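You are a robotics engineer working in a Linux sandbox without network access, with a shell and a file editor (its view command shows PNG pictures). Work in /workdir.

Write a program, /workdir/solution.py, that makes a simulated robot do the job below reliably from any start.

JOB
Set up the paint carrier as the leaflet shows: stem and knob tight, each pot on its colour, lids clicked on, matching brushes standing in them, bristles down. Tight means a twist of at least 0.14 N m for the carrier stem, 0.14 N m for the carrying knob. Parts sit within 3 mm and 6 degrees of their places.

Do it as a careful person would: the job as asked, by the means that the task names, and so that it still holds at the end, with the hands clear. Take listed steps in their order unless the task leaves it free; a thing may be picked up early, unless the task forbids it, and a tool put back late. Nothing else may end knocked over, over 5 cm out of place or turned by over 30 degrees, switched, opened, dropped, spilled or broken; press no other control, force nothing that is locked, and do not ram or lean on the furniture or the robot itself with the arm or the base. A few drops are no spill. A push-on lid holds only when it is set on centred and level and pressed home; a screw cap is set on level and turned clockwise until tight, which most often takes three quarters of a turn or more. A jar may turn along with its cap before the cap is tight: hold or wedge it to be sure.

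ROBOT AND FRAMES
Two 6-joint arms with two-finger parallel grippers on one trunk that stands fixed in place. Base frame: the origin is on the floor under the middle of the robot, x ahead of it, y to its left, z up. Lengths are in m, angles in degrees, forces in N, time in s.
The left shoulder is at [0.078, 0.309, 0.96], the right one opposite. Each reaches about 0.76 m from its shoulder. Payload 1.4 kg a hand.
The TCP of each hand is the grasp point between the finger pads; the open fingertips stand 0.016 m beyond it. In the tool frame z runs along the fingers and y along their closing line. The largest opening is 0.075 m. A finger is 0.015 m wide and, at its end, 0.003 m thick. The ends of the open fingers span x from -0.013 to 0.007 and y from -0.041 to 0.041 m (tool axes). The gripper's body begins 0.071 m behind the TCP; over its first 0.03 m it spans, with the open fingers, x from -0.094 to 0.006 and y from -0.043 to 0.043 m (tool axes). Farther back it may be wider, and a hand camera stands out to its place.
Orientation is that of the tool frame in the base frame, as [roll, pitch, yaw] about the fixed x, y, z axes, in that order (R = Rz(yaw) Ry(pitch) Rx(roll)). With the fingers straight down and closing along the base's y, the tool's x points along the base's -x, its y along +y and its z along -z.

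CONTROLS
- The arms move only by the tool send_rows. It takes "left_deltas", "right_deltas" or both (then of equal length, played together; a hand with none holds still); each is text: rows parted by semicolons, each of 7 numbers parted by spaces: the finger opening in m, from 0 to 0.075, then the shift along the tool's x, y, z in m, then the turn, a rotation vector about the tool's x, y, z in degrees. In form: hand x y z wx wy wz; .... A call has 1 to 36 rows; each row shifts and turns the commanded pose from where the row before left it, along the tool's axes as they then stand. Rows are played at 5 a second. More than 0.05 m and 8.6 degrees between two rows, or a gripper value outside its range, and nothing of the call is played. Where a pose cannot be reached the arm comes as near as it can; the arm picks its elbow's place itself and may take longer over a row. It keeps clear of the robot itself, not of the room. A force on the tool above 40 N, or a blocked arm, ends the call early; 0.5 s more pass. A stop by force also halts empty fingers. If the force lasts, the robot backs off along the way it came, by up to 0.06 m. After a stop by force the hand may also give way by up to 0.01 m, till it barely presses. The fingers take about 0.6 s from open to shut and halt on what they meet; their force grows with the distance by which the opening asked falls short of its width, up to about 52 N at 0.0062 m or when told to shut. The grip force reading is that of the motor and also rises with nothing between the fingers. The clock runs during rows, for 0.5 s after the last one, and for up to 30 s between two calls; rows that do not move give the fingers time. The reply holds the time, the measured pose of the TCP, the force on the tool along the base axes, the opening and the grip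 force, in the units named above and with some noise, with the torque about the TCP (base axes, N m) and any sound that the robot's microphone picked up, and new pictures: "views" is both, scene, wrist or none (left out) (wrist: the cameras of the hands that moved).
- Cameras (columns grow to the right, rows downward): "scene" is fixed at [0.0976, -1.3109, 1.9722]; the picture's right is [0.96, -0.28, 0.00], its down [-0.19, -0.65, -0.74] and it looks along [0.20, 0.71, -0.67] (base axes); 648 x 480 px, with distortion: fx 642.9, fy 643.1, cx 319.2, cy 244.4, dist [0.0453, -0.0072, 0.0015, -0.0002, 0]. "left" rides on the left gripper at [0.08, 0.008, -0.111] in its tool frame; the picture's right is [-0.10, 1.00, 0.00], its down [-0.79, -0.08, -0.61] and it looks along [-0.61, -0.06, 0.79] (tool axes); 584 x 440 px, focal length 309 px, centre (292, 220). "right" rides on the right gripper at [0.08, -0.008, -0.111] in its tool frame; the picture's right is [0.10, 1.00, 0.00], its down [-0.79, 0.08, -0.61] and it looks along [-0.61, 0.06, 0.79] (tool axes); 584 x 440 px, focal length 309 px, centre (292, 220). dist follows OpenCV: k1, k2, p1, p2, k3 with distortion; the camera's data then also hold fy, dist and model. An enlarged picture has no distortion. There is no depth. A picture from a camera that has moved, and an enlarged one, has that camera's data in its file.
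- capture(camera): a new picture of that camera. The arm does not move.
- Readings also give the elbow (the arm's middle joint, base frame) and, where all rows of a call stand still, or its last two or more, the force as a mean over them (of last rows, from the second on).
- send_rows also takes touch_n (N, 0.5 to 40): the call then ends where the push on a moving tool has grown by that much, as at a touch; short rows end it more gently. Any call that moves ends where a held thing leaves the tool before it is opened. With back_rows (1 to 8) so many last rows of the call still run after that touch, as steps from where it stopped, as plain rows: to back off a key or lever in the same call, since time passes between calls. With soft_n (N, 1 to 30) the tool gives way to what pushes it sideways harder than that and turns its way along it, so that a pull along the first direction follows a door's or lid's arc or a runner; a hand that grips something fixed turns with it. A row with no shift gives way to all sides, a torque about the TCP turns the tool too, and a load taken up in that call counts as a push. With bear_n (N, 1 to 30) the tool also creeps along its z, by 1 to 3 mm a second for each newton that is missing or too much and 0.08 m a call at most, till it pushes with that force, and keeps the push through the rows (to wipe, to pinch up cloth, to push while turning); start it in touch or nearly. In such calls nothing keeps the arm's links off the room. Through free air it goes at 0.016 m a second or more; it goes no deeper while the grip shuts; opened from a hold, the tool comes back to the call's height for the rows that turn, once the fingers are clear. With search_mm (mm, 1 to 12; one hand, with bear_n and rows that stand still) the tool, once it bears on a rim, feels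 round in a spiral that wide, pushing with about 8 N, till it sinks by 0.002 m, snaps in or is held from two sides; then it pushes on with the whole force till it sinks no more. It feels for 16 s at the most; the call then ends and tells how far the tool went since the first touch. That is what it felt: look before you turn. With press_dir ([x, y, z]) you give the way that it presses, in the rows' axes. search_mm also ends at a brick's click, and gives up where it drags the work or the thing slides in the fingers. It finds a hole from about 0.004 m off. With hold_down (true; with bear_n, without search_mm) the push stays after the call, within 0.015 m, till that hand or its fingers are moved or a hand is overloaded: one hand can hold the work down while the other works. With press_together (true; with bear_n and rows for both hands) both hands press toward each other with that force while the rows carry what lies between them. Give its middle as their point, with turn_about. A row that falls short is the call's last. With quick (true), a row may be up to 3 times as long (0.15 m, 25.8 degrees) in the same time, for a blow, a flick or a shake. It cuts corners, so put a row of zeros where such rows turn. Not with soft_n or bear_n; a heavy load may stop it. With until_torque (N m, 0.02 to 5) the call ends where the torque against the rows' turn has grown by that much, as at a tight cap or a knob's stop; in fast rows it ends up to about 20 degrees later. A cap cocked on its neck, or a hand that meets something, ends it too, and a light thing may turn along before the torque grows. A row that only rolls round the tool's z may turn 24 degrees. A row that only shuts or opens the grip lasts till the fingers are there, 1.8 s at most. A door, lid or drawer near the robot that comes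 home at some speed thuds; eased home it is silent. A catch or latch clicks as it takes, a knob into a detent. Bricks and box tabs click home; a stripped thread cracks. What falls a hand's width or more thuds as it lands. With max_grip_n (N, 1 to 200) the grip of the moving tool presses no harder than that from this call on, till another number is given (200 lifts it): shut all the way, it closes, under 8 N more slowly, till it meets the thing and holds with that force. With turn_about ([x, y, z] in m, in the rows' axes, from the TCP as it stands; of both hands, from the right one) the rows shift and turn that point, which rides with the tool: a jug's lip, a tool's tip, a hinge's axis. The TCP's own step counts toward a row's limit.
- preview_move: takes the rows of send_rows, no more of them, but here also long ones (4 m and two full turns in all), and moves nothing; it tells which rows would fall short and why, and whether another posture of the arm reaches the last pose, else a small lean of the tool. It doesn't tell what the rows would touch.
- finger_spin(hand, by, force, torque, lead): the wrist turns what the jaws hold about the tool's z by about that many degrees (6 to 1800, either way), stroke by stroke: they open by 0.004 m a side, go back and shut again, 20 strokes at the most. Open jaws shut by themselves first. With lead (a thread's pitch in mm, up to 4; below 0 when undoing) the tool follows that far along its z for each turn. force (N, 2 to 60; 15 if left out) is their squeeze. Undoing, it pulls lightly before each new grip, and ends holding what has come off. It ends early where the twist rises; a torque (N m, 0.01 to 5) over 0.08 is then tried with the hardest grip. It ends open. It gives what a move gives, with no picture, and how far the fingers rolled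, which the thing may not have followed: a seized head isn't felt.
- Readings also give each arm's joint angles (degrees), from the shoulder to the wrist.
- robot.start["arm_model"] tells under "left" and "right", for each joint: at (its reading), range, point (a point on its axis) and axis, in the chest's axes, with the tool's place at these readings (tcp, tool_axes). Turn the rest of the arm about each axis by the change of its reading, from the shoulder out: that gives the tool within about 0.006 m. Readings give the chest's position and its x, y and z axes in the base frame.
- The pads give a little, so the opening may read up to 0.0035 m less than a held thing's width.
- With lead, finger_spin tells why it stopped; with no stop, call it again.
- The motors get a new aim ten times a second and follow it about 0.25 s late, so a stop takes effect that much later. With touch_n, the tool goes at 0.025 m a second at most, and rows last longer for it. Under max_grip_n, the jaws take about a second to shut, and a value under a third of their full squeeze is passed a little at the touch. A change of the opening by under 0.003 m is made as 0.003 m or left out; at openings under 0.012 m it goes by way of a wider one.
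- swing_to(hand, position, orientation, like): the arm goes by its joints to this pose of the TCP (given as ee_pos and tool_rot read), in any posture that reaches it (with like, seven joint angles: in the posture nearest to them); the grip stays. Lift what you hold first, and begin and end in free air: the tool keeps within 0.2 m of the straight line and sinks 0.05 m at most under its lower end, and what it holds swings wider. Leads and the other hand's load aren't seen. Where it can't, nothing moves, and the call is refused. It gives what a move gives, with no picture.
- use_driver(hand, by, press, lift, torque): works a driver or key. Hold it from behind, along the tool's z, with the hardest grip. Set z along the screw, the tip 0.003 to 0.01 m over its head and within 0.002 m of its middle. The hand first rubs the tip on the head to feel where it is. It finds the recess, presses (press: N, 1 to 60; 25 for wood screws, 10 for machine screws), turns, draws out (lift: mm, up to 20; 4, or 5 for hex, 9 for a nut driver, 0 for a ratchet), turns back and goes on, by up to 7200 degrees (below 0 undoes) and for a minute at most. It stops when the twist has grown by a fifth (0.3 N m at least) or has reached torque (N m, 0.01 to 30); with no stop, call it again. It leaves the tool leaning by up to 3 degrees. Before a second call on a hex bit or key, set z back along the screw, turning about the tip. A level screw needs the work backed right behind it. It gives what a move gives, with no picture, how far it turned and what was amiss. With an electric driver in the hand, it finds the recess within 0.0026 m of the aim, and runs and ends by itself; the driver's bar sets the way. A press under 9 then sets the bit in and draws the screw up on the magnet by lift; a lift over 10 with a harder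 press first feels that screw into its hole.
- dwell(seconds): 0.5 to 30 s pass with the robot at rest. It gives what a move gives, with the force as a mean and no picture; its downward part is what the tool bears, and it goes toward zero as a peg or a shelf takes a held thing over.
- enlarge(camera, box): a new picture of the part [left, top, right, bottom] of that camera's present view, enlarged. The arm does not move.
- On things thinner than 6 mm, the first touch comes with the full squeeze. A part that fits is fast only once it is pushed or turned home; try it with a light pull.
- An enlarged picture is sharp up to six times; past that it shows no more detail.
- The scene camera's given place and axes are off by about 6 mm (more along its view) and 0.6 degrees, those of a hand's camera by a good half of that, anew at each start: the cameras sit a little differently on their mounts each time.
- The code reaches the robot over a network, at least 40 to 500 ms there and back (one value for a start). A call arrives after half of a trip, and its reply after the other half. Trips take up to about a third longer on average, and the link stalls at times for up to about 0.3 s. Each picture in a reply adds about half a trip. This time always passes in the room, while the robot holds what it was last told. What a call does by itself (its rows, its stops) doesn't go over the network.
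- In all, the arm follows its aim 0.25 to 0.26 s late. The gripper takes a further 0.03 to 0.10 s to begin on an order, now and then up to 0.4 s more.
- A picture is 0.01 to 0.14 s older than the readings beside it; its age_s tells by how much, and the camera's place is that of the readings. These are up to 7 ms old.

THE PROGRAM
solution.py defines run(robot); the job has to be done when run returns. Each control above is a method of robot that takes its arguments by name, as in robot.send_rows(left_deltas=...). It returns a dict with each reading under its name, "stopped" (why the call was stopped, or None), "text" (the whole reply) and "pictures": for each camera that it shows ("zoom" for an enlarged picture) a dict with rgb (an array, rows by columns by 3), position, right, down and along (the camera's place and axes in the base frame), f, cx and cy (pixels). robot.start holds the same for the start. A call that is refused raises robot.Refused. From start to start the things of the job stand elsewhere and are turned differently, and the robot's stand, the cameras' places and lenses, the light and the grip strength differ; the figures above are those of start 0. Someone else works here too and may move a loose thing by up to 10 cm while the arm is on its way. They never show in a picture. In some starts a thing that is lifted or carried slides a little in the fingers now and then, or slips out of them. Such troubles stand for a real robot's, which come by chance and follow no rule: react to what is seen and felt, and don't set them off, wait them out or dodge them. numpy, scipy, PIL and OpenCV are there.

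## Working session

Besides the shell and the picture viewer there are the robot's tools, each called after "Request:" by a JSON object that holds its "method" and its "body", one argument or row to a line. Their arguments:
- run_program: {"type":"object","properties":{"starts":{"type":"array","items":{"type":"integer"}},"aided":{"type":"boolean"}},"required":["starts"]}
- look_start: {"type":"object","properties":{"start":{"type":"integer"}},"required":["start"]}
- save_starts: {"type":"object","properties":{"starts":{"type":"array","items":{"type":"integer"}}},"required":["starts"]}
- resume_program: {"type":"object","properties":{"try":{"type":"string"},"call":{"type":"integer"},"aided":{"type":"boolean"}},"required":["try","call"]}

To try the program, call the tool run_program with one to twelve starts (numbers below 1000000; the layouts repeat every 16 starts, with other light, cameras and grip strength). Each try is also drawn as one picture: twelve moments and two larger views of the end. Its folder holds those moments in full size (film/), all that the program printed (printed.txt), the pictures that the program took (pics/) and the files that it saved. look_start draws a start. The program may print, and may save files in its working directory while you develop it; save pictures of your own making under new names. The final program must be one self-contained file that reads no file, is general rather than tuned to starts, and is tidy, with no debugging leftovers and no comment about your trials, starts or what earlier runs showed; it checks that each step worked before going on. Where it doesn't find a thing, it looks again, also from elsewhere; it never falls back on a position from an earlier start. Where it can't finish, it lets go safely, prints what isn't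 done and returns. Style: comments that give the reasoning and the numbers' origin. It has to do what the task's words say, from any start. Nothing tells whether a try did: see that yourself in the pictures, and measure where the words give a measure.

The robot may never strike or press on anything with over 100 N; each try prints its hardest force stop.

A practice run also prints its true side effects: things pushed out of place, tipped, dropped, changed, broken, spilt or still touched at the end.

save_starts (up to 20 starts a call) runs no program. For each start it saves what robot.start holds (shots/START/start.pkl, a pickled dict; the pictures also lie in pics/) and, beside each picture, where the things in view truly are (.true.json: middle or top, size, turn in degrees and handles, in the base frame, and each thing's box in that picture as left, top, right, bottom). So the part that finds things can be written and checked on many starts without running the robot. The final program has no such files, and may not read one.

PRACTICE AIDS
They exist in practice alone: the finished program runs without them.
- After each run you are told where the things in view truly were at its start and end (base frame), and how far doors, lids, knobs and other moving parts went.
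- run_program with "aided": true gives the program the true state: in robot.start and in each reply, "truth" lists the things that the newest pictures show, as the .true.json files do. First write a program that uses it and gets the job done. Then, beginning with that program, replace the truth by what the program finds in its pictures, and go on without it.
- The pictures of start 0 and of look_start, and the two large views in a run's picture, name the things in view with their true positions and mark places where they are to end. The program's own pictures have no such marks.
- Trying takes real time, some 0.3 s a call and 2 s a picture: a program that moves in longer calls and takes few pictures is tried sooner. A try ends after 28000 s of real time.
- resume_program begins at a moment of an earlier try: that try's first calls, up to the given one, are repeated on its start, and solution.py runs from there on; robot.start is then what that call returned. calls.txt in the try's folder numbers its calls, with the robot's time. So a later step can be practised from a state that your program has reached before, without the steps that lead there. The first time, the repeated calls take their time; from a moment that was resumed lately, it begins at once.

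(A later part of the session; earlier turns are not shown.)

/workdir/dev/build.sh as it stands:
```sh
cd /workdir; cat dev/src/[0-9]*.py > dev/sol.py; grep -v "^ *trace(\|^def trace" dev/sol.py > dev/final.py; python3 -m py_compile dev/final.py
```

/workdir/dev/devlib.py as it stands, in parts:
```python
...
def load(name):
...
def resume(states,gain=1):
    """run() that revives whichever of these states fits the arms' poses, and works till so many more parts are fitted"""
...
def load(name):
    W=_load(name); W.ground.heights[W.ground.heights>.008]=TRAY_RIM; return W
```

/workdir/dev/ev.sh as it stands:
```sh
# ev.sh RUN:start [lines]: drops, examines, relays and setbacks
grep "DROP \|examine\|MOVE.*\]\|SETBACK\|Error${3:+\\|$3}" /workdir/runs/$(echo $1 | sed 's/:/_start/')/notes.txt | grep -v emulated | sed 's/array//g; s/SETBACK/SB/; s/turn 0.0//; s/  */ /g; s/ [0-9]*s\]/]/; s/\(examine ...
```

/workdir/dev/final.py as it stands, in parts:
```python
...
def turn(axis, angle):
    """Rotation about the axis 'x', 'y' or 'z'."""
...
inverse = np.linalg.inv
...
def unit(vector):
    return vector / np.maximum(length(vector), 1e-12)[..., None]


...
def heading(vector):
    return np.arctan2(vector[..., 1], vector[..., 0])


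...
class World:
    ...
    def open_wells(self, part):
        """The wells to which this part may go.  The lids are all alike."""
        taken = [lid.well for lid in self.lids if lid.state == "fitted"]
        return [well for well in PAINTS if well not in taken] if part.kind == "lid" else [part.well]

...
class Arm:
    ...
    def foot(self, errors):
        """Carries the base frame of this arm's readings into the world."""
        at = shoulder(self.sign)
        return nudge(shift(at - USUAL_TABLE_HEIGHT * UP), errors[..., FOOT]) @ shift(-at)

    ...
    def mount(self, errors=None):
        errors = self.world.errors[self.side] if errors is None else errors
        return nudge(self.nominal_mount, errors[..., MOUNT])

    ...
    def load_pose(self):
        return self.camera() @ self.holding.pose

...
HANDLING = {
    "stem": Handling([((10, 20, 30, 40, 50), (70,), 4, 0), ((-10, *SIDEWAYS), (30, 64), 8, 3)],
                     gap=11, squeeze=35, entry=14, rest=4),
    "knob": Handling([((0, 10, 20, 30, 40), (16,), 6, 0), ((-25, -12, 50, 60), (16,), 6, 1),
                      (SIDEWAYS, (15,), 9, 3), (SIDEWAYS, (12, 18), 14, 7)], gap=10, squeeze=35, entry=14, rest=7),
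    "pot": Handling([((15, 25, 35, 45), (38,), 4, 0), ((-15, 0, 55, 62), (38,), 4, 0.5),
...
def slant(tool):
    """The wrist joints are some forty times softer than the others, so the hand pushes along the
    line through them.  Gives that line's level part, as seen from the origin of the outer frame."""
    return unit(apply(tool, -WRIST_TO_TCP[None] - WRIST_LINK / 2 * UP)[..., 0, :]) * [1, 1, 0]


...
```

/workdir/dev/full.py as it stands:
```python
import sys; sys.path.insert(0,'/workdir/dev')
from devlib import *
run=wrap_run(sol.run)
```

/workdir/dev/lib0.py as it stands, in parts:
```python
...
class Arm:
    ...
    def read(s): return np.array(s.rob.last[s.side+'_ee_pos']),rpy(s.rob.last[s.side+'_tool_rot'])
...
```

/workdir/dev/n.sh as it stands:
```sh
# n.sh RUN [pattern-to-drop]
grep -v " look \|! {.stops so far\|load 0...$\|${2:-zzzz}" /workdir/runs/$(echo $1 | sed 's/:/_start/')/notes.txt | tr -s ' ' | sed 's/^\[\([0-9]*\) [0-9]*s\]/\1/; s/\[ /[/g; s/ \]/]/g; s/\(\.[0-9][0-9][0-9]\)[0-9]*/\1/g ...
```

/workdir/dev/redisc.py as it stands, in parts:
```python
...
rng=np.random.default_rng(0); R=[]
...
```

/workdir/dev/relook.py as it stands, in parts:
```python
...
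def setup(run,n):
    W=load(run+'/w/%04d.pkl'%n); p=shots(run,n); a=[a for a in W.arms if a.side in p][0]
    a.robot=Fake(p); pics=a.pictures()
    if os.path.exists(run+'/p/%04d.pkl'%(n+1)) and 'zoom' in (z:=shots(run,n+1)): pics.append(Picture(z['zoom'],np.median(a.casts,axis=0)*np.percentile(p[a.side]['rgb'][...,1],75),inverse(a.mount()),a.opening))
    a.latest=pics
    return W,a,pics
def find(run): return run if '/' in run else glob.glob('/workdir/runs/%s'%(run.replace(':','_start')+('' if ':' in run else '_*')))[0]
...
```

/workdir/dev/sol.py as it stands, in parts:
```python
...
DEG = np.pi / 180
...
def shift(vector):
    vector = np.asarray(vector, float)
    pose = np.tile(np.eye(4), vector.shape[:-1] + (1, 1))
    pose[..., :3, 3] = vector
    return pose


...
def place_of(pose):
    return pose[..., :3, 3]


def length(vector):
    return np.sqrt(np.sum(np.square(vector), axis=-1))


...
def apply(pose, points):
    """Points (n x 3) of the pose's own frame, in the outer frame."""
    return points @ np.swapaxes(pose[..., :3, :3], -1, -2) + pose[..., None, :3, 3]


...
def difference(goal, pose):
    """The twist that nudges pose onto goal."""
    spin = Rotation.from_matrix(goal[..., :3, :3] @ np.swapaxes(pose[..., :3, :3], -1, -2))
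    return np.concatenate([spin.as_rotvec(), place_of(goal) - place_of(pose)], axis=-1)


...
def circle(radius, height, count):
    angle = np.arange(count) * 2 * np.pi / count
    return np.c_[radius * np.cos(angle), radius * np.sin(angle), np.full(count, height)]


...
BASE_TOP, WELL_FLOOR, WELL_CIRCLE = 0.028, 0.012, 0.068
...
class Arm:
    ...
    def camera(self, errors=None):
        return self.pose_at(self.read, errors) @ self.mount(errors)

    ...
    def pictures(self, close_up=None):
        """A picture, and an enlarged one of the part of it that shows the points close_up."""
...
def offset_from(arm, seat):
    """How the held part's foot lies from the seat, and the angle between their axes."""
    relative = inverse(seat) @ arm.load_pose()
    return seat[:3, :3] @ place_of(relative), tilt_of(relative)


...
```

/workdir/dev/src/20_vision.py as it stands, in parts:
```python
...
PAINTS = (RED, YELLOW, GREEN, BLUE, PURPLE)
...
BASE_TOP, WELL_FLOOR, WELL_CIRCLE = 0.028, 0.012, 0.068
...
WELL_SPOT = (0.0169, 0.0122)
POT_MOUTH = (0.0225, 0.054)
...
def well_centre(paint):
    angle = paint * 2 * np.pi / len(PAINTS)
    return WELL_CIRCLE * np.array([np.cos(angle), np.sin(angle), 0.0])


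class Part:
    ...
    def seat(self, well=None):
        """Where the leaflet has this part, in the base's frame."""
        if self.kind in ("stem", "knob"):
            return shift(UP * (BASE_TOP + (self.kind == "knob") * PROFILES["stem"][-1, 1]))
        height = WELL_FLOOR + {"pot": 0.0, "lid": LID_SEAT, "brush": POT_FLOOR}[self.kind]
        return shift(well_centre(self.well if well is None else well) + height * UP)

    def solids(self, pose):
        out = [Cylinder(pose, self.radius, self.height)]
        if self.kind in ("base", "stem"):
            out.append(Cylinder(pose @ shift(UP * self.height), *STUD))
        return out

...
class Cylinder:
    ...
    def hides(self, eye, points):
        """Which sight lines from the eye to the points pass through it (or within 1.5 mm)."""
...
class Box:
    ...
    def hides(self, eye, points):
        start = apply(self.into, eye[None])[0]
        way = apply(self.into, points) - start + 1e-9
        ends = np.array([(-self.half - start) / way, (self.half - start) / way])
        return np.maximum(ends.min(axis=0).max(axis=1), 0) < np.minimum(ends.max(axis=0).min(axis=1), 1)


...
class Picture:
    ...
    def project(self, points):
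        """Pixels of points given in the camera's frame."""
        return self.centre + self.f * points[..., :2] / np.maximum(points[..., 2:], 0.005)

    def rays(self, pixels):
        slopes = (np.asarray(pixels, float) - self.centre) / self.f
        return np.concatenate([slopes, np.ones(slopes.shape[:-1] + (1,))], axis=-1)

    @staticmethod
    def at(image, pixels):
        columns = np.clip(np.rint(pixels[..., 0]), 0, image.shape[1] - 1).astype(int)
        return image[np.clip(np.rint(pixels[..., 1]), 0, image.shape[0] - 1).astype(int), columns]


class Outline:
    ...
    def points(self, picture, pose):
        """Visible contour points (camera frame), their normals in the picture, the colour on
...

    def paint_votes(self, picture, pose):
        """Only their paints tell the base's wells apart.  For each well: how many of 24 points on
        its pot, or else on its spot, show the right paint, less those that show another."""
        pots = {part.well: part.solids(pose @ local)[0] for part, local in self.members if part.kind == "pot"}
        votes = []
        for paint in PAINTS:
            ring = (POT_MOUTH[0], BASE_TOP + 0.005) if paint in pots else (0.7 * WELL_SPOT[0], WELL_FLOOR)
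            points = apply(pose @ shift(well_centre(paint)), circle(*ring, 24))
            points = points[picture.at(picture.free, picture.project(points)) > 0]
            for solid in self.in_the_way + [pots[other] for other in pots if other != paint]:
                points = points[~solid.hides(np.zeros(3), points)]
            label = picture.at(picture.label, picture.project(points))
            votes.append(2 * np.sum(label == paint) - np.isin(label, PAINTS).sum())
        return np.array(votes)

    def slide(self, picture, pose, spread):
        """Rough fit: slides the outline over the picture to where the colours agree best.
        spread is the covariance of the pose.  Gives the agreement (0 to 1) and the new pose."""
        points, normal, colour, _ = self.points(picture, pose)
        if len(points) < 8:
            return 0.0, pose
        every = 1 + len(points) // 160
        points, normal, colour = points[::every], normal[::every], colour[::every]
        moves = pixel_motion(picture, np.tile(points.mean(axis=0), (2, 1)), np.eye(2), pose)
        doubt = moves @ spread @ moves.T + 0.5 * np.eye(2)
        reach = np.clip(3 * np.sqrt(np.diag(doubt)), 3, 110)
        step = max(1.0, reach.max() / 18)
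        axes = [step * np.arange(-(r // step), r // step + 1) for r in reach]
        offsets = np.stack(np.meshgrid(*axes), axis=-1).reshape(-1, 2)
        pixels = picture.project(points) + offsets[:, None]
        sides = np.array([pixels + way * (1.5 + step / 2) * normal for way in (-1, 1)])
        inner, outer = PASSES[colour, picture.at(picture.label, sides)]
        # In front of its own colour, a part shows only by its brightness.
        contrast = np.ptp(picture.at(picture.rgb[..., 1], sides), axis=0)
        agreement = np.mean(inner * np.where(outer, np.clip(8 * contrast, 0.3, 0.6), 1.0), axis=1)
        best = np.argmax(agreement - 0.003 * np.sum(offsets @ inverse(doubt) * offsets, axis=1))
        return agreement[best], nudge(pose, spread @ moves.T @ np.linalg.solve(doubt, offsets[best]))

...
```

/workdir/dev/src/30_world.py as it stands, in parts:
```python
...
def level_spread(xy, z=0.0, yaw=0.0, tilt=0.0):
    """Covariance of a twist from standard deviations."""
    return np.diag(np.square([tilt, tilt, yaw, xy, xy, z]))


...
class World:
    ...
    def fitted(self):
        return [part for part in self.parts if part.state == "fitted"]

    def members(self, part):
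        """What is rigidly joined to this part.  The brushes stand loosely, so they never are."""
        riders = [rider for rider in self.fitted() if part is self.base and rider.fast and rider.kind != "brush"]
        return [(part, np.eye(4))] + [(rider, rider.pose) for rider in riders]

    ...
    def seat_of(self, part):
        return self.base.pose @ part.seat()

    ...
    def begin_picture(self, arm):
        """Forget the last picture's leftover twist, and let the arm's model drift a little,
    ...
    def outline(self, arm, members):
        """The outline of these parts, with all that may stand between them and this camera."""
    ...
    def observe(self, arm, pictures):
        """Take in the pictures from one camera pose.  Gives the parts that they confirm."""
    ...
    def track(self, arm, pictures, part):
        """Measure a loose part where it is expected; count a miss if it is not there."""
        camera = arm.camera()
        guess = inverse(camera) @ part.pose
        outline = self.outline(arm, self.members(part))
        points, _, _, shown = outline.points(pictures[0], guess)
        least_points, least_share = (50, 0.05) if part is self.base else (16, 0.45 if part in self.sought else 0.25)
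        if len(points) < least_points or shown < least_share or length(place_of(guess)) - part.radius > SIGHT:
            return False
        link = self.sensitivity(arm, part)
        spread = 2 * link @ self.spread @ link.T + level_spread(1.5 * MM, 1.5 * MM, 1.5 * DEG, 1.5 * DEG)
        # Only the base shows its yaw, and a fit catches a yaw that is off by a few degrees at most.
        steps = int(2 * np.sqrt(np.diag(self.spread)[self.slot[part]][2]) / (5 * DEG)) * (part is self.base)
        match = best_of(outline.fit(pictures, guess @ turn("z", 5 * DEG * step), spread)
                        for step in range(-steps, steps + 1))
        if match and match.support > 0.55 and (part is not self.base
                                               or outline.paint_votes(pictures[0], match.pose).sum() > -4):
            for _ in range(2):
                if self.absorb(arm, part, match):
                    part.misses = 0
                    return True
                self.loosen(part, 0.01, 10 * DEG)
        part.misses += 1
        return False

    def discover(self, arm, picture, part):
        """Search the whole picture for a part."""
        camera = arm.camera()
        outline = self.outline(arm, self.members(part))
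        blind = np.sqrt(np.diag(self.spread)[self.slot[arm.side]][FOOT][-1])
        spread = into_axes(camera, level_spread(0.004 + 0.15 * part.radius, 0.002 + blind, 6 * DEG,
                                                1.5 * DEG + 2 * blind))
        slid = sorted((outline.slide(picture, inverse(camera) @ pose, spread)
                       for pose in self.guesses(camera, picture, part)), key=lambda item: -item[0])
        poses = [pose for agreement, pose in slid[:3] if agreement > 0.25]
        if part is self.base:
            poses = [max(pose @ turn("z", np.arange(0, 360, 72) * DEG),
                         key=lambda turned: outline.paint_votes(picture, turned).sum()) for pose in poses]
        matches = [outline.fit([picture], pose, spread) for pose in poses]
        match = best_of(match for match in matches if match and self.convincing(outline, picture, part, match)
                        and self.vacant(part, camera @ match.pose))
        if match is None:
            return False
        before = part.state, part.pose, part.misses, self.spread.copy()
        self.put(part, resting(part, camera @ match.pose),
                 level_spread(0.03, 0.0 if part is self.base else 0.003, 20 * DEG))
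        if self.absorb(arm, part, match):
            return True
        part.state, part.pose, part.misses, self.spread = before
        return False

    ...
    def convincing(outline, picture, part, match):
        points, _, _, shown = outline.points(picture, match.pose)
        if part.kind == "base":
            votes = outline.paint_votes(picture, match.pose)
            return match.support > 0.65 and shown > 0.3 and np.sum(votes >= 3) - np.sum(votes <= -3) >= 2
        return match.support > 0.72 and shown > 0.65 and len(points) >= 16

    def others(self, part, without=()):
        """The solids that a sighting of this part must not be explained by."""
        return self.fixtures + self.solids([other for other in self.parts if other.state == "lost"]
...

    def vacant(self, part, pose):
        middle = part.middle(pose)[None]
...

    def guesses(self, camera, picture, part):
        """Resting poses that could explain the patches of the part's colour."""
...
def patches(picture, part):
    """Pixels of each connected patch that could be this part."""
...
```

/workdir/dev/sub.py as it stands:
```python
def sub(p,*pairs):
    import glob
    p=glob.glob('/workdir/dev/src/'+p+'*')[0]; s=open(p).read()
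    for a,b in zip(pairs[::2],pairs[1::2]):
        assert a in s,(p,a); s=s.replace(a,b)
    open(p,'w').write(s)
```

```bash
cd /workdir; cat > /tmp/a.py <<'E'
import sys; sys.path.insert(0,'/workdir/dev')
from relook import *
sol.trace=lambda *a:0
C=pickle.load(open('/tmp/far.pkl','rb')); rng=np.random.default_rng(0)
for lo,hi in((3,7),(8,11),(12,13),(14,17)):
  S=[c for c in C if lo<=c[2]<=hi]
  for i in rng.choice(len(S),7,replace=False):
    run,n,m=S[i]; W,a,pics=setup(run,n); b=W.base; W.begin_picture(a)
    if not W.track(a,pics,b): continue
    o=W.outline(a,W.members(b)); T=inverse(a.camera())@b.pose; mt=o.fit(pics[:1],T,level_spread(.002,.002,.02,.02))
    G=list(W.guesses(a.camera(),pics[0],b)); d=min([length(place_of(g-b.pose)) for g in G],default=9)
    print(run[14:],n,m,len(W.members(b)),'sup %.2f shown %.2f'%(mt.support,o.points(pics[0],T)[3]),o.paint_votes(pics[0],T),'guess %d %.0fmm'%(len(G)/30,d/MM),W.discover(a,pics[0],b),b in W.sought)
E
python3 /tmp/a.py
```

```text
025_start7 491 5 6 sup 0.92 shown 0.50 [ 0 24  5 20  9] guess 1 19mm True True
025_start14 454 6 7 sup 0.92 shown 0.56 [ 0 24  8 23 16] guess 1 15mm True True
027_start6 422 5 6 sup 0.90 shown 0.55 [ 8 24  9 15 24] guess 1 12mm True True
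038_start0 837 7 8 sup 0.74 shown 0.56 [ 6 24 24  7  5] guess 1 2mm True True
030_start10 496 6 7 sup 0.84 shown 0.51 [23  0 20 12  0] guess 1 8mm True True
038_start0 1173 7 8 sup 0.72 shown 0.64 [22 14 12 19 11] guess 1 72mm False True
038_start5 654 6 7 sup 0.96 shown 0.46 [11  6 18  0 24] guess 1 53mm True True
038_start5 1232 10 11 sup 0.69 shown 0.42 [13 22 -1  2 10] guess 1 81mm False True
038_start8 1656 10 11 sup 0.83 shown 0.40 [ 8 24  7 -1  0] guess 1 49mm True True
038_start8 1732 10 11 sup 0.60 shown 0.40 [ 0 18  1  5  0] guess 1 15mm False True
025_start0 1175 12 8 sup 0.89 shown 0.54 [0 0 0 0 0] guess 1 73mm False True
025_start8 1197 12 8 sup 0.90 shown 0.64 [0 0 0 0 0] guess 1 95mm False True
025_start7 1550 12 8 sup 0.92 shown 0.47 [0 0 0 0 0] guess 0 9000mm False True
025_start13 916 12 8 sup 0.95 shown 0.55 [0 0 0 0 0] guess 1 60mm False True
025_start7 1758 12 8 sup 0.92 shown 0.58 [0 0 0 0 0] guess 1 59mm False True
025_start4 1542 12 8 sup 0.95 shown 0.42 [0 0 0 0 0] guess 1 57mm False True
025_start0 1497 12 8 sup 0.93 shown 0.39 [0 0 0 0 0] guess 0 9000mm False True
027_start1 767 15 13 sup 0.83 shown 0.29 [ 2 11  0  7  0] guess 0 9000mm False True
030_start10 1369 16 13 sup 0.92 shown 0.32 [ 6  4 15 14  6] guess 1 55mm True True
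025_start0 1002 17 13 sup 0.95 shown 0.29 [6 8 0 8 6] guess 1 16mm False True
025_start14 804 14 13 sup 0.86 shown 0.25 [-1  0  0  4  0] guess 0 9000mm False True
030_start10 1250 16 13 sup 0.94 shown 0.31 [ 7  1 10 11 11] guess 1 66mm True True
030_start19 795 14 13 sup 0.78 shown 0.29 [2 9 2 3 5] guess 0 9000mm False True
025_start0 945 16 13 sup 0.83 shown 0.23 [0 6 0 0 4] guess 1 25mm False True
```

```bash
cd /workdir; cat > /tmp/e.py <<'E'
import sys; sys.path.insert(0,'/workdir/dev')
from sub import sub
sub('30','''        """Resting poses that could explain the patches of the part's colour."""
        known = self.others(part)
        eye = place_of(camera)
        for pixels in patches(picture, part):
''','''        """Resting poses that could explain the patches of the part's colour.  Pots and lids
        hide most of the base, so once it has its knob, that is the mark to look for."""
        known, eye = self.others(part), place_of(camera)
        mark, middle = part, {"base": BASE_TOP, "brush": 0.014}.get(part.kind, part.height / 2 + 0.003)
        if part is self.base and self.knob.fast:
            mark, middle = self.knob, self.knob.middle(self.knob.seat())[2]
        for pixels in patches(picture, mark):
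''','''            middle = {"base": BASE_TOP, "brush": 0.014}.get(part.kind, part.height / 2 + 0.003)
            points = eye''','''            points = eye''',
'''area / (2 * part.radius * max(part.height, part.radius))''','''area / (2 * mark.radius * max(mark.height, mark.radius))''',
'''shown > 0.3 and np.sum(votes >= 3)''','''shown > 0.15 and np.sum(votes >= 3)''')
sub('10','''# The elbow is straight at 14 degrees; near that, forces reckoned from the motors mean nothing.
JOINT_LOW = np.array([-148, -88, 27, -88, 2, -118]) * DEG
JOINT_HIGH = np.array([173, 118, 175, 88, 178, 118]) * DEG''','''# Two ranges are cut short.  The elbow is straight at 14 degrees, where forces reckoned from the
# motors mean nothing, and at either end of the fifth joint its two neighbours fall in line.
JOINT_LOW = np.array([-148, -88, 27, -88, 11, -118]) * DEG
JOINT_HIGH = np.array([173, 118, 175, 88, 169, 118]) * DEG''')
sub('50','''    drawn in, mostly by leaning the hand, so that the fingers stay over their spot."""''',
'''    drawn in, mostly by leaning the hand, so that the fingers stay over their spot.  If that does
    not get them 0.06 m up, the shoulder alone does the rest."""''',
'''            draws += 1
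    return np.array(rungs)''','''            draws += 1
    while len(rungs) < 7:
        rungs.append(rungs[-1] - [0, 1.2 * DEG, 0, 0, 0, 0])
    return np.array(rungs)''')
E
python3 /tmp/e.py; sh dev/build.sh
python3 - <<'E'
s=open('/workdir/dev/redisc.py').read()
s=s.replace("F=[]\n","F=[]; C=[c for c in C if '025_' not in c[0]]; C=[S[i] for lo,hi in((1,2),(3,7),(8,11),(12,13),(14,17)) for S in [[c for c in C if lo<=c[2]<=hi]] for i in rng.permutation(len(S))[:45]]\n")
open('/workdir/dev/redisc.py','w').write(s)
E
time python3 dev/redisc.py
```

```text
[  0  13 467  11   4  46  48  64   2   8 135  76 691  23  34  36 327 143]
1 2 45 found 40.0 missed 5 shown>.3 45
3 7 44 found 34.0 missed 10 shown>.3 44
8 11 38 found 24.0 missed 14 shown>.3 32
12 13 28 found 6.0 missed 22 shown>.3 11
14 17 44 found 34.0 missed 10 shown>.3 19
027:24:853(17,0.23) 030:10:1141(16,0.32) 038:5:1307(10,0.48) 033:2:432(3,0.56) 033:2:478(4,0.48) 038:0:455(2,0.53) 027:12:786(13,0.28) 038:0:1076(7,0.47) 038:7:886(9,0.37) 027:3:883(13,0.29) 030:10:770(12,0.25) 038:5:1128(10,0.34) 030:19:758(13,0.25) 027:2:402(5,0.46) 038:12:1152(13,0.29) 027:9:781(13,0.31) 030:11:783(13,0.30) 038:7:609(4,0.52) 027:10:747(11,0.29) 027:24:701(13,0.31) 038:7:1059(13,0.30) 038:5:1093(10,0.48) 027:10:796(12,0.28) 038:7:1020(12,0.29)
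real	3m33.942s
user	4m17.326s
sys	0m2.056s
```

```bash
cd /workdir; cat > /tmp/a.py <<'E'
import sys; sys.path.insert(0,'/workdir/dev')
from relook import *
sol.trace=lambda *a:0
for s in "027:24:853 030:10:1141 038:5:1307 033:2:432 033:2:478 038:0:455 027:12:786 038:0:1076 038:7:886 027:3:883 030:10:770 038:5:1128 030:19:758 027:2:402 038:12:1152 038:7:609".split():
    r,n=s.rsplit(':',1); run=find(r); n=int(n); W,a,pics=setup(run,n); b=W.base; W.begin_picture(a)
    if not W.track(a,pics,b): continue
    o=W.outline(a,W.members(b)); T=inverse(a.camera())@b.pose; mt=o.fit(pics[:1],T,level_spread(.002,.002,.02,.02))
    G=list(W.guesses(a.camera(),pics[0],b)); d=min([length(place_of(g-b.pose)) for g in G],default=9)
    print(s,len(W.members(b)),'sup %.2f shown %.2f'%(mt.support,o.points(pics[0],T)[3]),o.paint_votes(pics[0],T),'guess %d %.0fmm'%(len(G)/30,d/MM),W.discover(a,pics[0],b),'knob px',pics[0].project(apply(T,np.array([[0,0,.127]])))[0].round())
E
python3 /tmp/a.py
```

```text
027:24:853 13 sup 0.89 shown 0.23 [0 6 0 0 4] guess 1 2mm True knob px [150.  95.]
030:10:1141 13 sup 0.94 shown 0.32 [15  3  6 10 11] guess 0 9000mm False knob px [362. 260.]
038:5:1307 11 sup 0.74 shown 0.48 [10 22  1  7 10] guess 0 9000mm False knob px [261. 209.]
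033:2:432 4 sup 0.92 shown 0.56 [24  7 -2  0  7] guess 0 9000mm False knob px [274. 385.]
033:2:478 5 sup 0.90 shown 0.48 [20  0  0  0 24] guess 0 9000mm False knob px [277. 360.]
038:0:455 2 sup 0.94 shown 0.53 [ 0 24  9  9 24] guess 1 7mm False knob px [296. 193.]
027:12:786 13 sup 0.83 shown 0.28 [1 4 0 2 5] guess 1 2mm True knob px [225.  39.]
038:0:1076 8 sup 0.85 shown 0.47 [ 0 13 20 24 12] guess 0 9000mm False knob px [322. 266.]
038:7:886 10 sup 0.80 shown 0.37 [ 3 14 19  0  3] guess 0 9000mm False knob px [256. 341.]
027:3:883 13 sup 0.83 shown 0.29 [5 0 6 0 1] guess 1 1mm True knob px [266.  40.]
030:10:770 13 sup 0.83 shown 0.25 [ 9  7  9  5 10] guess 0 9000mm False knob px [312. 394.]
038:5:1128 11 sup 0.60 shown 0.34 [1 0 8 0 9] guess 1 1mm False knob px [203. 136.]
030:19:758 13 sup 0.73 shown 0.25 [ 0  0  5 -1  5] guess 1 3mm True knob px [147. 108.]
027:2:402 6 sup 0.89 shown 0.46 [17 24  0  0  0] guess 0 9000mm False knob px [297. 367.]
038:12:1152 13 sup 0.70 shown 0.29 [4 4 7 0 0] guess 1 1mm True knob px [180.  50.]
038:7:609 5 sup 0.95 shown 0.52 [24  3  0 13  8] guess 0 9000mm False knob px [317. 385.]
```

```bash
cd /workdir; cat > /tmp/e.py <<'E'
import sys; sys.path.insert(0,'/workdir/dev')
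from sub import sub
sub('30','''hide most of the base, so once it has its knob, that is the mark to look for."""
        known, eye = self.others(part), place_of(camera)
        mark, middle = part, {"base": BASE_TOP, "brush": 0.014}.get(part.kind, part.height / 2 + 0.003)
        if part is self.base and self.knob.fast:
            mark, middle = self.knob, self.knob.middle(self.knob.seat())[2]
        for pixels in patches(picture, mark):
''','''hide most of the base, so its knob serves as a mark for it, too."""
        known, eye = self.others(part), place_of(camera)
        heights = {part: {"base": BASE_TOP, "brush": 0.014}.get(part.kind, part.height / 2 + 0.003)}
        if part is self.base and self.knob.fast:
            heights[self.knob] = self.knob.middle(self.knob.seat())[2]
        for mark, middle, pixels in ((mark, heights[mark], patch) for mark in heights for patch in patches(picture, mark)):
''','''        in_the_way = self.solids(own, camera) + [other''','''        adrift = self.fitted() if self.base.misses else []
        in_the_way = self.solids(own + adrift, camera) + [other''')
E
python3 /tmp/e.py; sh dev/build.sh; time python3 dev/redisc.py
```

```text
[  0  13 467  11   4  46  48  64   2   8 135  76 691  23  34  36 327 143]
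1 2 45 found 42.0 missed 3 shown>.3 45
3 7 44 found 33.0 missed 11 shown>.3 44
8 11 38 found 28.0 missed 10 shown>.3 32
12 13 28 found 6.0 missed 22 shown>.3 11
14 17 44 found 32.0 missed 12 shown>.3 19
027:2:816(16,0.27) 030:19:1539(17,0.32) 038:7:1020(12,0.29) 038:0:455(2,0.53) 038:7:609(4,0.52) 027:16:634(11,0.28) 027:24:859(17,0.31) 027:10:747(11,0.29) 038:9:846(10,0.35) 027:3:883(13,0.29) 038:0:1299(7,0.60) 038:7:1059(13,0.30) 027:24:701(13,0.31) 027:12:786(13,0.28) 038:8:1736(10,0.49) 030:10:506(6,0.50) 033:2:478(4,0.48) 027:15:726(13,0.29) 030:10:770(12,0.25) 027:1:680(12,0.26) 038:12:979(11,0.33) 030:11:748(12,0.25) 030:10:1400(16,0.33) 027:24:853(17,0.23)
real	5m14.143s
user	5m56.167s
sys	0m2.849s
```

```bash
cd /workdir; cat > /tmp/a.py <<'E'
import sys; sys.path.insert(0,'/workdir/dev')
from relook import *
sol.trace=lambda *a:0
_c=World.convincing
def c(o,pic,part,m):
    r=_c(o,pic,part,m)
    if part.kind=='base': print('   sup %.2f shown %.2f'%(m.support,o.points(pic,m.pose)[3]),o.paint_votes(pic,m.pose),(difference(a.camera()@m.pose,T)/np.repeat([DEG,MM],3)).round(),r,W.vacant(part,a.camera()@m.pose))
    return r
World.convincing=staticmethod(c)
for s in "027:3:883 038:0:455 038:7:609 030:10:770 030:19:1539 038:0:1299".split():
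    r,n=s.rsplit(':',1); run=find(r); n=int(n); W,a,pics=setup(run,n); b=W.base; T=b.pose.copy(); b.pose=shift([.05,.05,0])@T
    print(s); print(b in W.observe(a,pics),b.misses)
E
python3 /tmp/a.py
```

```text
027:3:883
   sup 0.78 shown 0.31 [ 5  1  6 -4  1] [-0. -0.  0. -0. -1. -0.] False True
   sup 0.79 shown 0.31 [ 5  1  6 -4  1] [-0. -0.  0. -0. -1. -0.] False True
   sup 0.79 shown 0.31 [ 5  1  6 -4  1] [-0. -0.  0. -0. -1. -0.] False True
False 1
038:0:455
   sup 0.55 shown 0.64 [ 0 24  8  5 18] [ 3.  1. -2.  1. -2. -1.] False True
   sup 0.55 shown 0.64 [ 0 24  7  7 24] [ 2.  0.  1.  1. -1. -1.] False True
   sup 0.55 shown 0.64 [ 0 24  8  5 18] [ 3.  1. -2.  1. -2. -1.] False True
False 1
038:7:609
False 1
030:10:770
   sup 0.10 shown 0.17 [-2  6  0  0  0] [   0.   -1.  -75. -115.   34.   -1.] False True
   sup 0.14 shown 0.23 [ 0  5  0  0 -2] [  1.  -1. -63. -93.  35.  -1.] False True
   sup 0.15 shown 0.23 [0 2 0 0 0] [ -1.   1. -74. -96.  35.   0.] False True
False 1
030:19:1539
   sup 0.81 shown 0.36 [12  8 -6 -9  8] [-0. -0. -0.  0. -1.  1.] False True
   sup 0.81 shown 0.36 [12  8 -6 -9  8] [-0. -0. -0.  0. -1.  1.] False True
   sup 0.81 shown 0.36 [12  8 -6 -9  8] [-0. -0. -0.  0. -1.  1.] False True
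False 1
038:0:1299
False 1
```

```bash
cd /workdir; cat > /tmp/e.py <<'E'
import sys,re; sys.path.insert(0,'/workdir/dev')
from sub import sub
p='/workdir/dev/src/20_vision.py'; s=open(p).read(); i=s.index('    def paint_votes'); j=s.index('    def slide('); open(p,'w').write(s[:i]+s[j:])
sub('30','''    @staticmethod
    def convincing(outline, picture, part, match):''','''    def paint_votes(self, outline, picture, pose):
        """Only their paints tell the wells apart.  For each, with the base at this pose: how many of
        24 points on its pot, or else on its spot, show the right paint, less those that show another."""
        painted = {part: part.solids(pose @ part.pose)[0] for part in self.fitted() if part.colour in PAINTS}
        votes = []
        for pot in self.pots:
            ring = (POT_MOUTH[0], BASE_TOP + 0.005) if pot in painted else (0.7 * WELL_SPOT[0], WELL_FLOOR)
            points = apply(pose @ shift(well_centre(pot.colour)), circle(*ring, 24))
            points = points[picture.at(picture.free, picture.project(points)) > 0]
            for solid in outline.in_the_way + [painted[part] for part in painted if part is not pot]:
                points = points[~solid.hides(np.zeros(3), points)]
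            label = picture.at(picture.label, picture.project(points))
            votes.append(2 * np.sum(label == pot.colour) - np.isin(label, PAINTS).sum())
        return np.array(votes)

    def convincing(self, outline, picture, part, match):''',
'outline.paint_votes(picture, match.pose)','self.paint_votes(outline, picture, match.pose)',
'outline.paint_votes(picture, turned)','self.paint_votes(outline, picture, turned)',
'outline.paint_votes(pictures[0], match.pose)','self.paint_votes(outline, pictures[0], match.pose)')
E
python3 /tmp/e.py; sh dev/build.sh; python3 - <<'E'
s=open('/workdir/dev/redisc.py').read().replace("[:45]","[:25]"); open('/workdir/dev/redisc.py','w').write(s)
E
python3 dev/redisc.py | tail -6 | head -5; for s in 0 5 8; do grep "DROP lid" runs/038_start$s/notes.txt; n=$(grep "DROP lid" runs/038_start$s/notes.txt | sed 's/^.\([0-9]*\).*/\1/'); ls runs/038_start$s/s | awk -v n=$n '$1+0>n' | head -1; done; ls runs/038_start7/s | awk '$1+0>1140' | head -1;  ls runs/038_start8/s | awk '$1+0>430' | head -2
```

```text
1 2 25 found 23.0 missed 2 shown>.3 25
3 7 25 found 18.0 missed 7 shown>.3 25
8 11 20 found 14.0 missed 6 shown>.3 15
12 13 24 found 9.0 missed 15 shown>.3 8
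14 17 25 found 22.0 missed 3 shown>.3 13
[788 1442s] DROP lid [ 0.47 -0.1   0.07]
0793.pkl
[795 1690s] DROP lid [ 0.4  -0.02  0.1 ]
0800.pkl
[832 1450s] DROP lid [0.32 0.07 0.11]
0837.pkl
1147.pkl
0445.pkl
0458.pkl
```

```bash
cd /workdir; cat > solution.py <<'E'
import sys; sys.path.insert(0,'/workdir/dev')
from devlib import *
run=resume('038:0:793 038:5:800 038:8:837 038:7:1147', gain=2)
E
ls runs | tail -3
```

```text
038_start7
038_start8
038_start9
```

Request:
{"method": "resume_program", "body": {
  "try": "038_start0",
  "call": 793,
  "aided": true
}}

```text
start 0: the program ran to its end; ended at 1565 s after 74 calls; force stops 0; side effects: none; picture: runs/039_start0/film.png
truly, at the start (base frame, m): carrier base middle [0.454, -0.054, 0.761], turned -156.0 degrees; red pot middle [0.629, 0.321, 0.771], turned 7.0 degrees; red stubby brush middle [0.546, -0.308, 0.756], turned -91.0 degrees; yellow pot middle [0.494, 0.157, 0.771], turned -90.0 degrees; yellow stubby brush middle [0.545, -0.404, 0.756], turned -91.0 degrees; green pot middle [0.599, 0.243, 0.771], turned -90.0 degrees; green stubby brush middle [0.547, -0.26, 0.756], turned -91.0 degrees; blue pot middle [0.494, 0.329, 0.771], turned -90.0 degrees; blue stubby brush middle [0.546, -0.356, 0.756], turned -91.0 degrees; purple pot middle [0.599, 0.157, 0.771], turned -90.0 degrees; purple stubby brush middle [0.544, -0.452, 0.756], turned -91.0 degrees; funnel lid middle [0.389, 0.329, 0.752], turned 90.0 degrees; funnel lid middle [0.389, 0.243, 0.752], turned 90.0 degrees; funnel lid middle [0.389, 0.157, 0.752], turned 90.0 degrees; funnel lid middle [0.386, -0.267, 0.752], turned 89.0 degrees; funnel lid middle [0.425, -0.367, 0.752], turned -161.0 degrees
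truly, at the end (base frame, m): carrier base middle [0.45, -0.054, 0.761], turned 104.0 degrees; red pot middle [0.516, -0.038, 0.779], turned -153.0 degrees; red stubby brush middle [0.546, -0.308, 0.756], turned -91.0 degrees; yellow pot middle [0.454, 0.014, 0.779], turned 69.0 degrees; yellow stubby brush middle [0.545, -0.404, 0.756], turned -91.0 degrees; green pot middle [0.387, -0.03, 0.779], turned 180.0 degrees; green stubby brush middle [0.547, -0.26, 0.756], turned -91.0 degrees; blue pot middle [0.406, -0.107, 0.779], turned 99.0 degrees; blue stubby brush middle [0.546, -0.356, 0.756], turned -91.0 degrees; purple pot middle [0.486, -0.112, 0.779], turned 75.0 degrees; purple stubby brush middle [0.544, -0.452, 0.756], turned -91.0 degrees; funnel lid middle [0.389, 0.33, 0.752], turned 90.0 degrees; funnel lid middle [0.454, 0.014, 0.801], turned 0.0 degrees; funnel lid middle [0.388, 0.158, 0.752], turned 90.0 degrees; funnel lid middle [0.386, -0.267, 0.752], turned 89.0 degrees; funnel lid middle [0.486, -0.112, 0.801], turned -169.0 degrees
The carrier is set up.
```

```bash
cd /workdir; sh dev/n.sh 039:0 lower | head -24 | cut -c1-130
```

```text
19 examine lid [0.47 -0.1 0.06] (array([472.54, -103.59, 60.36]), array([-0.01, -0.01, 1.]))
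24 push 32 2.0 [2.96 0.93 7.49] [0.06 -0.95 0.69] [-0.99 0.21 0.74] 
25 push 32 4.0 [2.54 0.81 8.88] [-0.29 -0.96 0.1] [-0.36 0.22 0.65] 
26 push 32 6.0 [2.25 0.8 12.23] [-0.16 -0.96 -0.54] [-0.28 0.29 0.7] 
27 push 32 8.0 [-2.3 -1.49 12.09] [0.05 -0.93 -0.66] [-0.59 0.33 0.66] 
28 push 32 10.0 [-0.34 -0.73 14.89] [0.02 -1.03 -1.26] [-0.84 0.34 0.7] 
29 ! {'heard': 'snap'}
29 push 32 12.0 [1.46 0.87 18.62] [-0.54 -1.58 -2.73] [-0.52 0.35 0.76] snap
32 gauge lid [1.31 -0.62 -1.45] 0.4 0.97
32 MOVE 1.7 lid left 1 lean 10 turn 0.0 None
46 held [0.07 -0.5 0.16 -0.26 0.43 0.73] 0.053
55 line_up [0.5 -0.61 18.2] 0.1
64 in [-0.55 0.35 0.96] 0.1
65 push 26 2.0 [-2.69 2.15 0.79] [-3.81 -0.63 0.22] [-0.32 0.59 0.07] 
66 push 26 4.0 [2.17 -1.54 5.94] [-3.58 -1.02 -0.48] [-0.37 0.6 -0.02] 
67 push 26 6.0 [2.7 -2.23 8.85] [-3.53 -0.74 -1.3] [-0.17 0.53 0.05] 
68 push 26 8.0 [2.5 -1.99 10.6] [-3.72 -0.48 -2.] [0.23 0.51 0.01] 
69 ! {'heard': 'snap'}
69 push 26 10.0 [1.85 -1.68 11.08] [-4.24 -0.64 -3.13] [0.36 0.6 -0.] snap
72 gauge lid [-0.31 -0.53 -1.09] 0.9 0.96
74 END real 148
```

Request:
{"method": "resume_program", "body": {
  "try": "038_start5",
  "call": 800
}}

```text
start 5: the program ran to its end; ended at 1909 s after 103 calls; force stops 0; side effects: none; picture: runs/040_start5/film.png
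truly, at the start (base frame, m): carrier base middle [0.467, 0.005, 0.761], turned -73.0 degrees; red pot middle [0.68, 0.429, 0.767], turned 14.0 degrees; red stubby brush middle [0.519, -0.282, 0.756], turned -96.0 degrees; yellow pot middle [0.44, 0.204, 0.771], turned -90.0 degrees; yellow stubby brush middle [0.509, -0.378, 0.756], turned -96.0 degrees; green pot middle [0.528, 0.305, 0.771], turned -178.0 degrees; green stubby brush middle [0.524, -0.234, 0.756], turned -96.0 degrees; blue pot middle [0.44, 0.376, 0.771], turned -90.0 degrees; blue stubby brush middle [0.514, -0.33, 0.756], turned -96.0 degrees; purple pot middle [0.725, 0.256, 0.767], turned -80.0 degrees; purple stubby brush middle [0.504, -0.425, 0.756], turned -96.0 degrees; funnel lid middle [0.335, 0.376, 0.752], turned 90.0 degrees; funnel lid middle [0.335, 0.29, 0.752], turned 90.0 degrees; funnel lid middle [0.335, 0.204, 0.752], turned 90.0 degrees; funnel lid middle [0.363, -0.228, 0.752], turned 84.0 degrees; funnel lid middle [0.34, -0.332, 0.752], turned -2.0 degrees
truly, at the end (base frame, m): carrier base middle [0.464, 0.02, 0.761], turned -113.0 degrees; red pot middle [0.401, 0.046, 0.779], turned -63.0 degrees; red stubby brush middle [0.519, -0.282, 0.756], turned -96.0 degrees; yellow pot middle [0.42, -0.031, 0.779], turned -134.0 degrees; yellow stubby brush middle [0.509, -0.385, 0.755], turned -110.0 degrees; green pot middle [0.499, -0.038, 0.779], turned -154.0 degrees; green stubby brush middle [0.524, -0.234, 0.756], turned -96.0 degrees; blue pot middle [0.53, 0.036, 0.779], turned -117.0 degrees; blue stubby brush middle [0.514, -0.33, 0.756], turned -96.0 degrees; purple pot middle [0.469, 0.087, 0.779], turned 156.0 degrees; purple stubby brush middle [0.504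, -0.425, 0.756], turned -96.0 degrees; funnel lid middle [0.42, -0.031, 0.801], turned -20.0 degrees; funnel lid middle [0.53, 0.036, 0.801], turned -74.0 degrees; funnel lid middle [0.499, -0.038, 0.801], turned 15.0 degrees; funnel lid middle [0.469, 0.087, 0.801], turned -80.0 degrees; funnel lid middle [0.401, 0.046, 0.801], turned -20.0 degrees
The carrier is set up.
```

Request:
{"method": "resume_program", "body": {
  "try": "038_start8",
  "call": 837
}}

```text
start 8: the program ran to its end; ended at 1644 s after 97 calls; force stops 3, the hardest at 43 N; side effects: none; picture: runs/041_start8/film.png
truly, at the start (base frame, m): carrier base middle [0.271, -0.015, 0.761], turned 16.0 degrees; red pot middle [0.422, 0.41, 0.771], turned -86.0 degrees; red stubby brush middle [0.401, -0.262, 0.756], turned -90.0 degrees; yellow pot middle [0.329, 0.232, 0.771], turned -86.0 degrees; yellow stubby brush middle [0.401, -0.358, 0.756], turned -90.0 degrees; green pot middle [0.571, 0.264, 0.767], turned -136.0 degrees; green stubby brush middle [0.401, -0.214, 0.756], turned -90.0 degrees; blue pot middle [0.317, 0.403, 0.771], turned -86.0 degrees; blue stubby brush middle [0.401, -0.31, 0.756], turned -90.0 degrees; purple pot middle [0.553, 0.359, 0.767], turned 120.0 degrees; purple stubby brush middle [0.401, -0.406, 0.756], turned -90.0 degrees; funnel lid middle [0.213, 0.396, 0.752], turned 94.0 degrees; funnel lid middle [0.218, 0.311, 0.752], turned 94.0 degrees; funnel lid middle [0.224, 0.225, 0.752], turned 94.0 degrees; funnel lid middle [0.24, -0.224, 0.752], turned 90.0 degrees; funnel lid middle [0.23, -0.305, 0.752], turned 166.0 degrees
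truly, at the end (base frame, m): carrier base middle [0.26, 0.029, 0.761], turned 75.0 degrees; red pot middle [0.326, 0.012, 0.779], turned -80.0 degrees; red stubby brush middle [0.401, -0.262, 0.756], turned -90.0 degrees; yellow pot middle [0.296, 0.086, 0.779], turned -37.0 degrees; yellow stubby brush middle [0.401, -0.358, 0.756], turned -90.0 degrees; green pot middle [0.217, 0.082, 0.779], turned -55.0 degrees; green stubby brush middle [0.401, -0.214, 0.756], turned -90.0 degrees; blue pot middle [0.197, 0.004, 0.779], turned 30.0 degrees; blue stubby brush middle [0.401, -0.31, 0.756], turned -90.0 degrees; purple pot middle [0.263, -0.039, 0.779], turned 5.0 degrees; purple stubby brush middle [0.401, -0.406, 0.756], turned -90.0 degrees; funnel lid middle [0.296, 0.086, 0.801], turned 113.0 degrees; funnel lid middle [0.217, 0.082, 0.801], turned -62.0 degrees; funnel lid middle [0.263, -0.039, 0.801], turned 6.0 degrees; funnel lid middle [0.326, 0.012, 0.801], turned -33.0 degrees; funnel lid middle [0.197, 0.004, 0.801], turned -5.0 degrees
The carrier is set up.
```

Request:
{"method": "resume_program", "body": {
  "try": "038_start7",
  "call": 1147
}}

```text
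start 7: the program ran to its end; ended at 2406 s after 207 calls; force stops 0; side effects: none; picture: runs/042_start7/film.png
truly, at the start (base frame, m): carrier base middle [0.516, -0.099, 0.761], turned 21.0 degrees; red pot middle [0.587, 0.318, 0.771], turned 61.0 degrees; red stubby brush middle [0.577, -0.362, 0.756], turned -94.0 degrees; yellow pot middle [0.487, 0.124, 0.771], turned -90.0 degrees; yellow stubby brush middle [0.571, -0.457, 0.756], turned -94.0 degrees; green pot middle [0.544, 0.213, 0.771], turned 104.0 degrees; green stubby brush middle [0.581, -0.314, 0.756], turned -94.0 degrees; blue pot middle [0.488, 0.296, 0.771], turned -90.0 degrees; blue stubby brush middle [0.574, -0.409, 0.756], turned -94.0 degrees; purple pot middle [0.703, 0.178, 0.767], turned 111.0 degrees; purple stubby brush middle [0.567, -0.505, 0.756], turned -94.0 degrees; funnel lid middle [0.383, 0.296, 0.752], turned 90.0 degrees; funnel lid middle [0.382, 0.21, 0.752], turned 90.0 degrees; funnel lid middle [0.382, 0.124, 0.752], turned 90.0 degrees; funnel lid middle [0.419, -0.312, 0.752], turned 86.0 degrees; funnel lid middle [0.463, -0.419, 0.752], turned 87.0 degrees
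truly, at the end (base frame, m): carrier base middle [0.504, -0.088, 0.761], turned -78.0 degrees; red pot middle [0.437, -0.102, 0.779], turned 75.0 degrees; red stubby brush middle [0.437, -0.102, 0.824], turned 152.0 degrees; yellow pot middle [0.496, -0.156, 0.779], turned 174.0 degrees; yellow stubby brush middle [0.497, -0.156, 0.824], turned 143.0 degrees; green pot middle [0.566, -0.117, 0.779], turned -82.0 degrees; green stubby brush middle [0.565, -0.117, 0.824], turned -178.0 degrees; blue stubby brush middle [0.55, -0.037, 0.824], turned 13.0 degrees; purple pot middle [0.47, -0.03, 0.779], turned 90.0 degrees; purple stubby brush middle [0.471, -0.03, 0.824], turned -33.0 degrees; funnel lid middle [0.566, -0.117, 0.801], turned -116.0 degrees; funnel lid middle [0.496, -0.156, 0.801], turned -134.0 degrees; funnel lid middle [0.437, -0.102, 0.801], turned 44.0 degrees; funnel lid middle [0.549, -0.037, 0.801], turned -160.0 degrees; funnel lid middle [0.47, -0.03, 0.801], turned -87.0 degrees; carrier stem middle [0.504, -0.088, 0.817], turned 16.0 degrees
Setback: the purple brush is not seen in the fingers
Setback: the purple brush does not get over its place
The carrier is set up.
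```

```bash
cd /workdir; sh dev/n.sh 042:7 'lower\|push' | head -16 | cut -c1-130; for r in 040:5 041:8; do sh dev/ev.sh $r 5 snap; done
```

```text
6 SETBACK the purple brush is not seen in the fingers
44 examine purple brush [0.36 -0.06 0.] (array([364.32, -59.27, 4.3]), array([-0.02, -1. , -0.03]))
44 MOVE 8.1 green brush right 2 lean -62 turn 40.0 None
58 MOVE 4.8 green brush right 2 lean -62 turn 0.0 None
69 held [0.1 -0.22 -0.09 -0.63 0.16 -0.68] 0.01
78 line_up [0.49 1.31 56.96] 0.1
85 line_up [-0.84 0.91 55.31] 0.1
88 line_up [0.53 0.41 56.76] 0.3
97 in [-0.01 -0.53 0.] 0.7
99 gauge green brush [0.17 0.06 1.13] 0.2 0.73
99 MOVE 9.0 purple brush right 4 lean 75 turn 0.0 None
112 load 0.99 [1.32 0.25 -0.25 -0.6 0.09 -3.08]
112 held [0.08 1.31 -0.36 1.74 -0.79 -2.49] 0.01
132 SETBACK the purple brush does not get over its place
168 examine purple brush [0.36 -0.04 -0.] (array([359.72, -47.24, 5.31]), array([-0.01, 1. , 0.01]))
168 MOVE 8.0 purple brush left 4 lean -65 turn 0.0 None
[19] examine lid  [397.6  -14.91 65.48] [ 0.09 -0.32 0.94]
[49] ! {'heard': 'snap'}
[49] push 26 10.0 [-2.93 -2.03 13.64] [ 1.07 -0.75 -2.21] [0.79 0.4 0.65] snap
[98] ! {'heard': 'snap'}
[98] push 26 10.0 [-0.14 -0.16 9.4 ] [ 0.94 2.7 -2.46] [-0.91 -0.24 0.37] snap
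[19] examine lid  [327.38 60.73 60.12] [-0.01 0.01 1. ]
[26] ! {'heard': 'snap'}
[26] push 32 4.0 [ 0.42 0.74 10.47] [ 0.23 -2.33 2.2 ] [-2.2 0.1 0.27] snap
[92] ! {'heard': 'snap'}
[92] push 26 10.0 [-0.57 1.21 13.86] [-3.89 1.75 -5.79] [-6.06 2.92 0.2 ] snap
```

```bash
cd /workdir; cat > /tmp/a.py <<'E'
import sys; sys.path.insert(0,'/workdir/dev')
from relook import *
sol.trace=lambda *a:0
run=find('042:7')
for f in sorted(glob.glob(run+'/w/*.pkl')):
    n=int(f[-8:-4])
    if 113<n<133:
        W,a,pics=setup(run,n); p=a.holding; s=W.observe(a,pics)
        print(n,W.base in s,offset_from(a,W.seat_of(p))[0]/MM,a.read/DEG,(a.aim-a.read)/DEG)
E
python3 /tmp/a.py
```

```text
114 False [ 1.39 -0.25 68.01] [ 37.95  13.66 135.95 -45.94 104.06   5.94] [ 0.21 -0.51  0.33  0.07  0.53 -0.16]
117 True [-143.1  -135.28  138.23] [25.65 21.04 83.79 59.43 88.32  1.5 ] [ 0.25 -0.37  0.06  0.2  -0.08  0.39]
119 False [ 1.9  -1.38 67.92] [ 38.11  13.77 135.97 -46.15 104.3    5.3 ] [ 0.44 -0.52  0.26  0.18  0.93  0.48]
122 True [ -22.25 -310.97  181.58] [  5.07  -6.08 111.28  49.96  71.27 -93.67] [ 0.   -0.46 -0.15  0.94  0.01 -0.01]
124 False [ 1.95 -1.2  66.79] [ 37.98  14.   136.05 -46.48 103.97   5.29] [ 0.31 -0.62  0.32  0.22  1.03  0.48]
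127 True [-183.6    67.86  186.4 ] [ 43.49  -3.33 107.15  50.94 104.32  93.9 ] [ 0.47 -0.25 -0.55  1.15  0.15  1.04]
129 False [ 0.11 -1.01 67.63] [ 37.81  13.56 136.12 -45.9  104.21   6.02] [ 0.67 -0.2   0.26 -0.33  0.82 -0.19]
132 True [-135.25   29.86  138.77] [ 35.71  36.57  59.62  74.88 101.19  60.05] [-0.02 -0.13 -0.01  0.74 -0.31  0.95]
```

```bash
cd /workdir; cat > /tmp/e.py <<'E'
import sys; sys.path.insert(0,'/workdir/dev')
from sub import sub
sub('70','''            self.round += np.square(length(slant(grips[:, None])) / 0.3) * (part.kind != "brush")
''','''            self.round += np.square(length(slant(grips[:, None])) / 0.3) * (part.kind != "brush")
            # The picture ends 35 degrees off its middle, and has to show the part's foot.
            self.round[unit(place_of(inverse(grips @ arm.mount())))[:, 2] < np.cos(33 * DEG)] = np.inf
''')
sub('30','''        for mark, middle, pixels in ((mark, heights[mark], patch) for mark in heights for patch in patches(picture, mark)):
            rays = picture.rays(pixels) @ camera[:3, :3].T
''','''        for mark, pixels in [(mark, pixels) for mark in heights for pixels in patches(picture, mark)]:
            middle, rays = heights[mark], picture.rays(pixels) @ camera[:3, :3].T
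''')
sub('80','''    ring = apply(turn("z", heading(place_of(arm.camera() - arm.load_pose()))), circle(0.0016, 0, 6))[[0, 3, 1, 5, 2, 4]]
''','''    sight = turn("z", heading(place_of(arm.camera() - arm.load_pose())))
    ring = apply(sight, circle(0.0016, 0, 6))[[0, 3, 1, 5, 2, 4]]
''')
sub('62','''    part.well = min(world.open_wells(part), key=lambda well: length(place_of(world.base.pose @ part.seat(well) - pose)))
''','''    on_base = inverse(world.base.pose) @ pose
    part.well = min(world.open_wells(part), key=lambda well: length(place_of(part.seat(well) - on_base)))
''')
E
python3 /tmp/e.py; sh dev/build.sh; awk 'length>118 {print FILENAME": "FNR": "length}' dev/final.py; cp dev/full.py solution.py; python3 - <<'E'
import sys; sys.path.insert(0,'/workdir/dev')
from devlib import *
W=load('/workdir/runs/042_start7/s/0001.pkl'); a=W.arms[0]
for k,h in HANDLING.items():
    ang=np.arccos(unit(place_of(inverse(h.grips@a.mount())))[:,2])/DEG
    print(k,ang[h.costs<1].max().round(),[(round(l/DEG)) for l in h.leans[ang>33]])
E
```

```text
dev/final.py: 822: 120
dev/final.py: 1595: 120
dev/final.py: 2132: 119
stem 28.0 []
knob 9.0 []
pot 18.0 []
lid 8.0 []
brush 7.0 [45, 60, 60, 75, 75, 100, 100, 125]
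```

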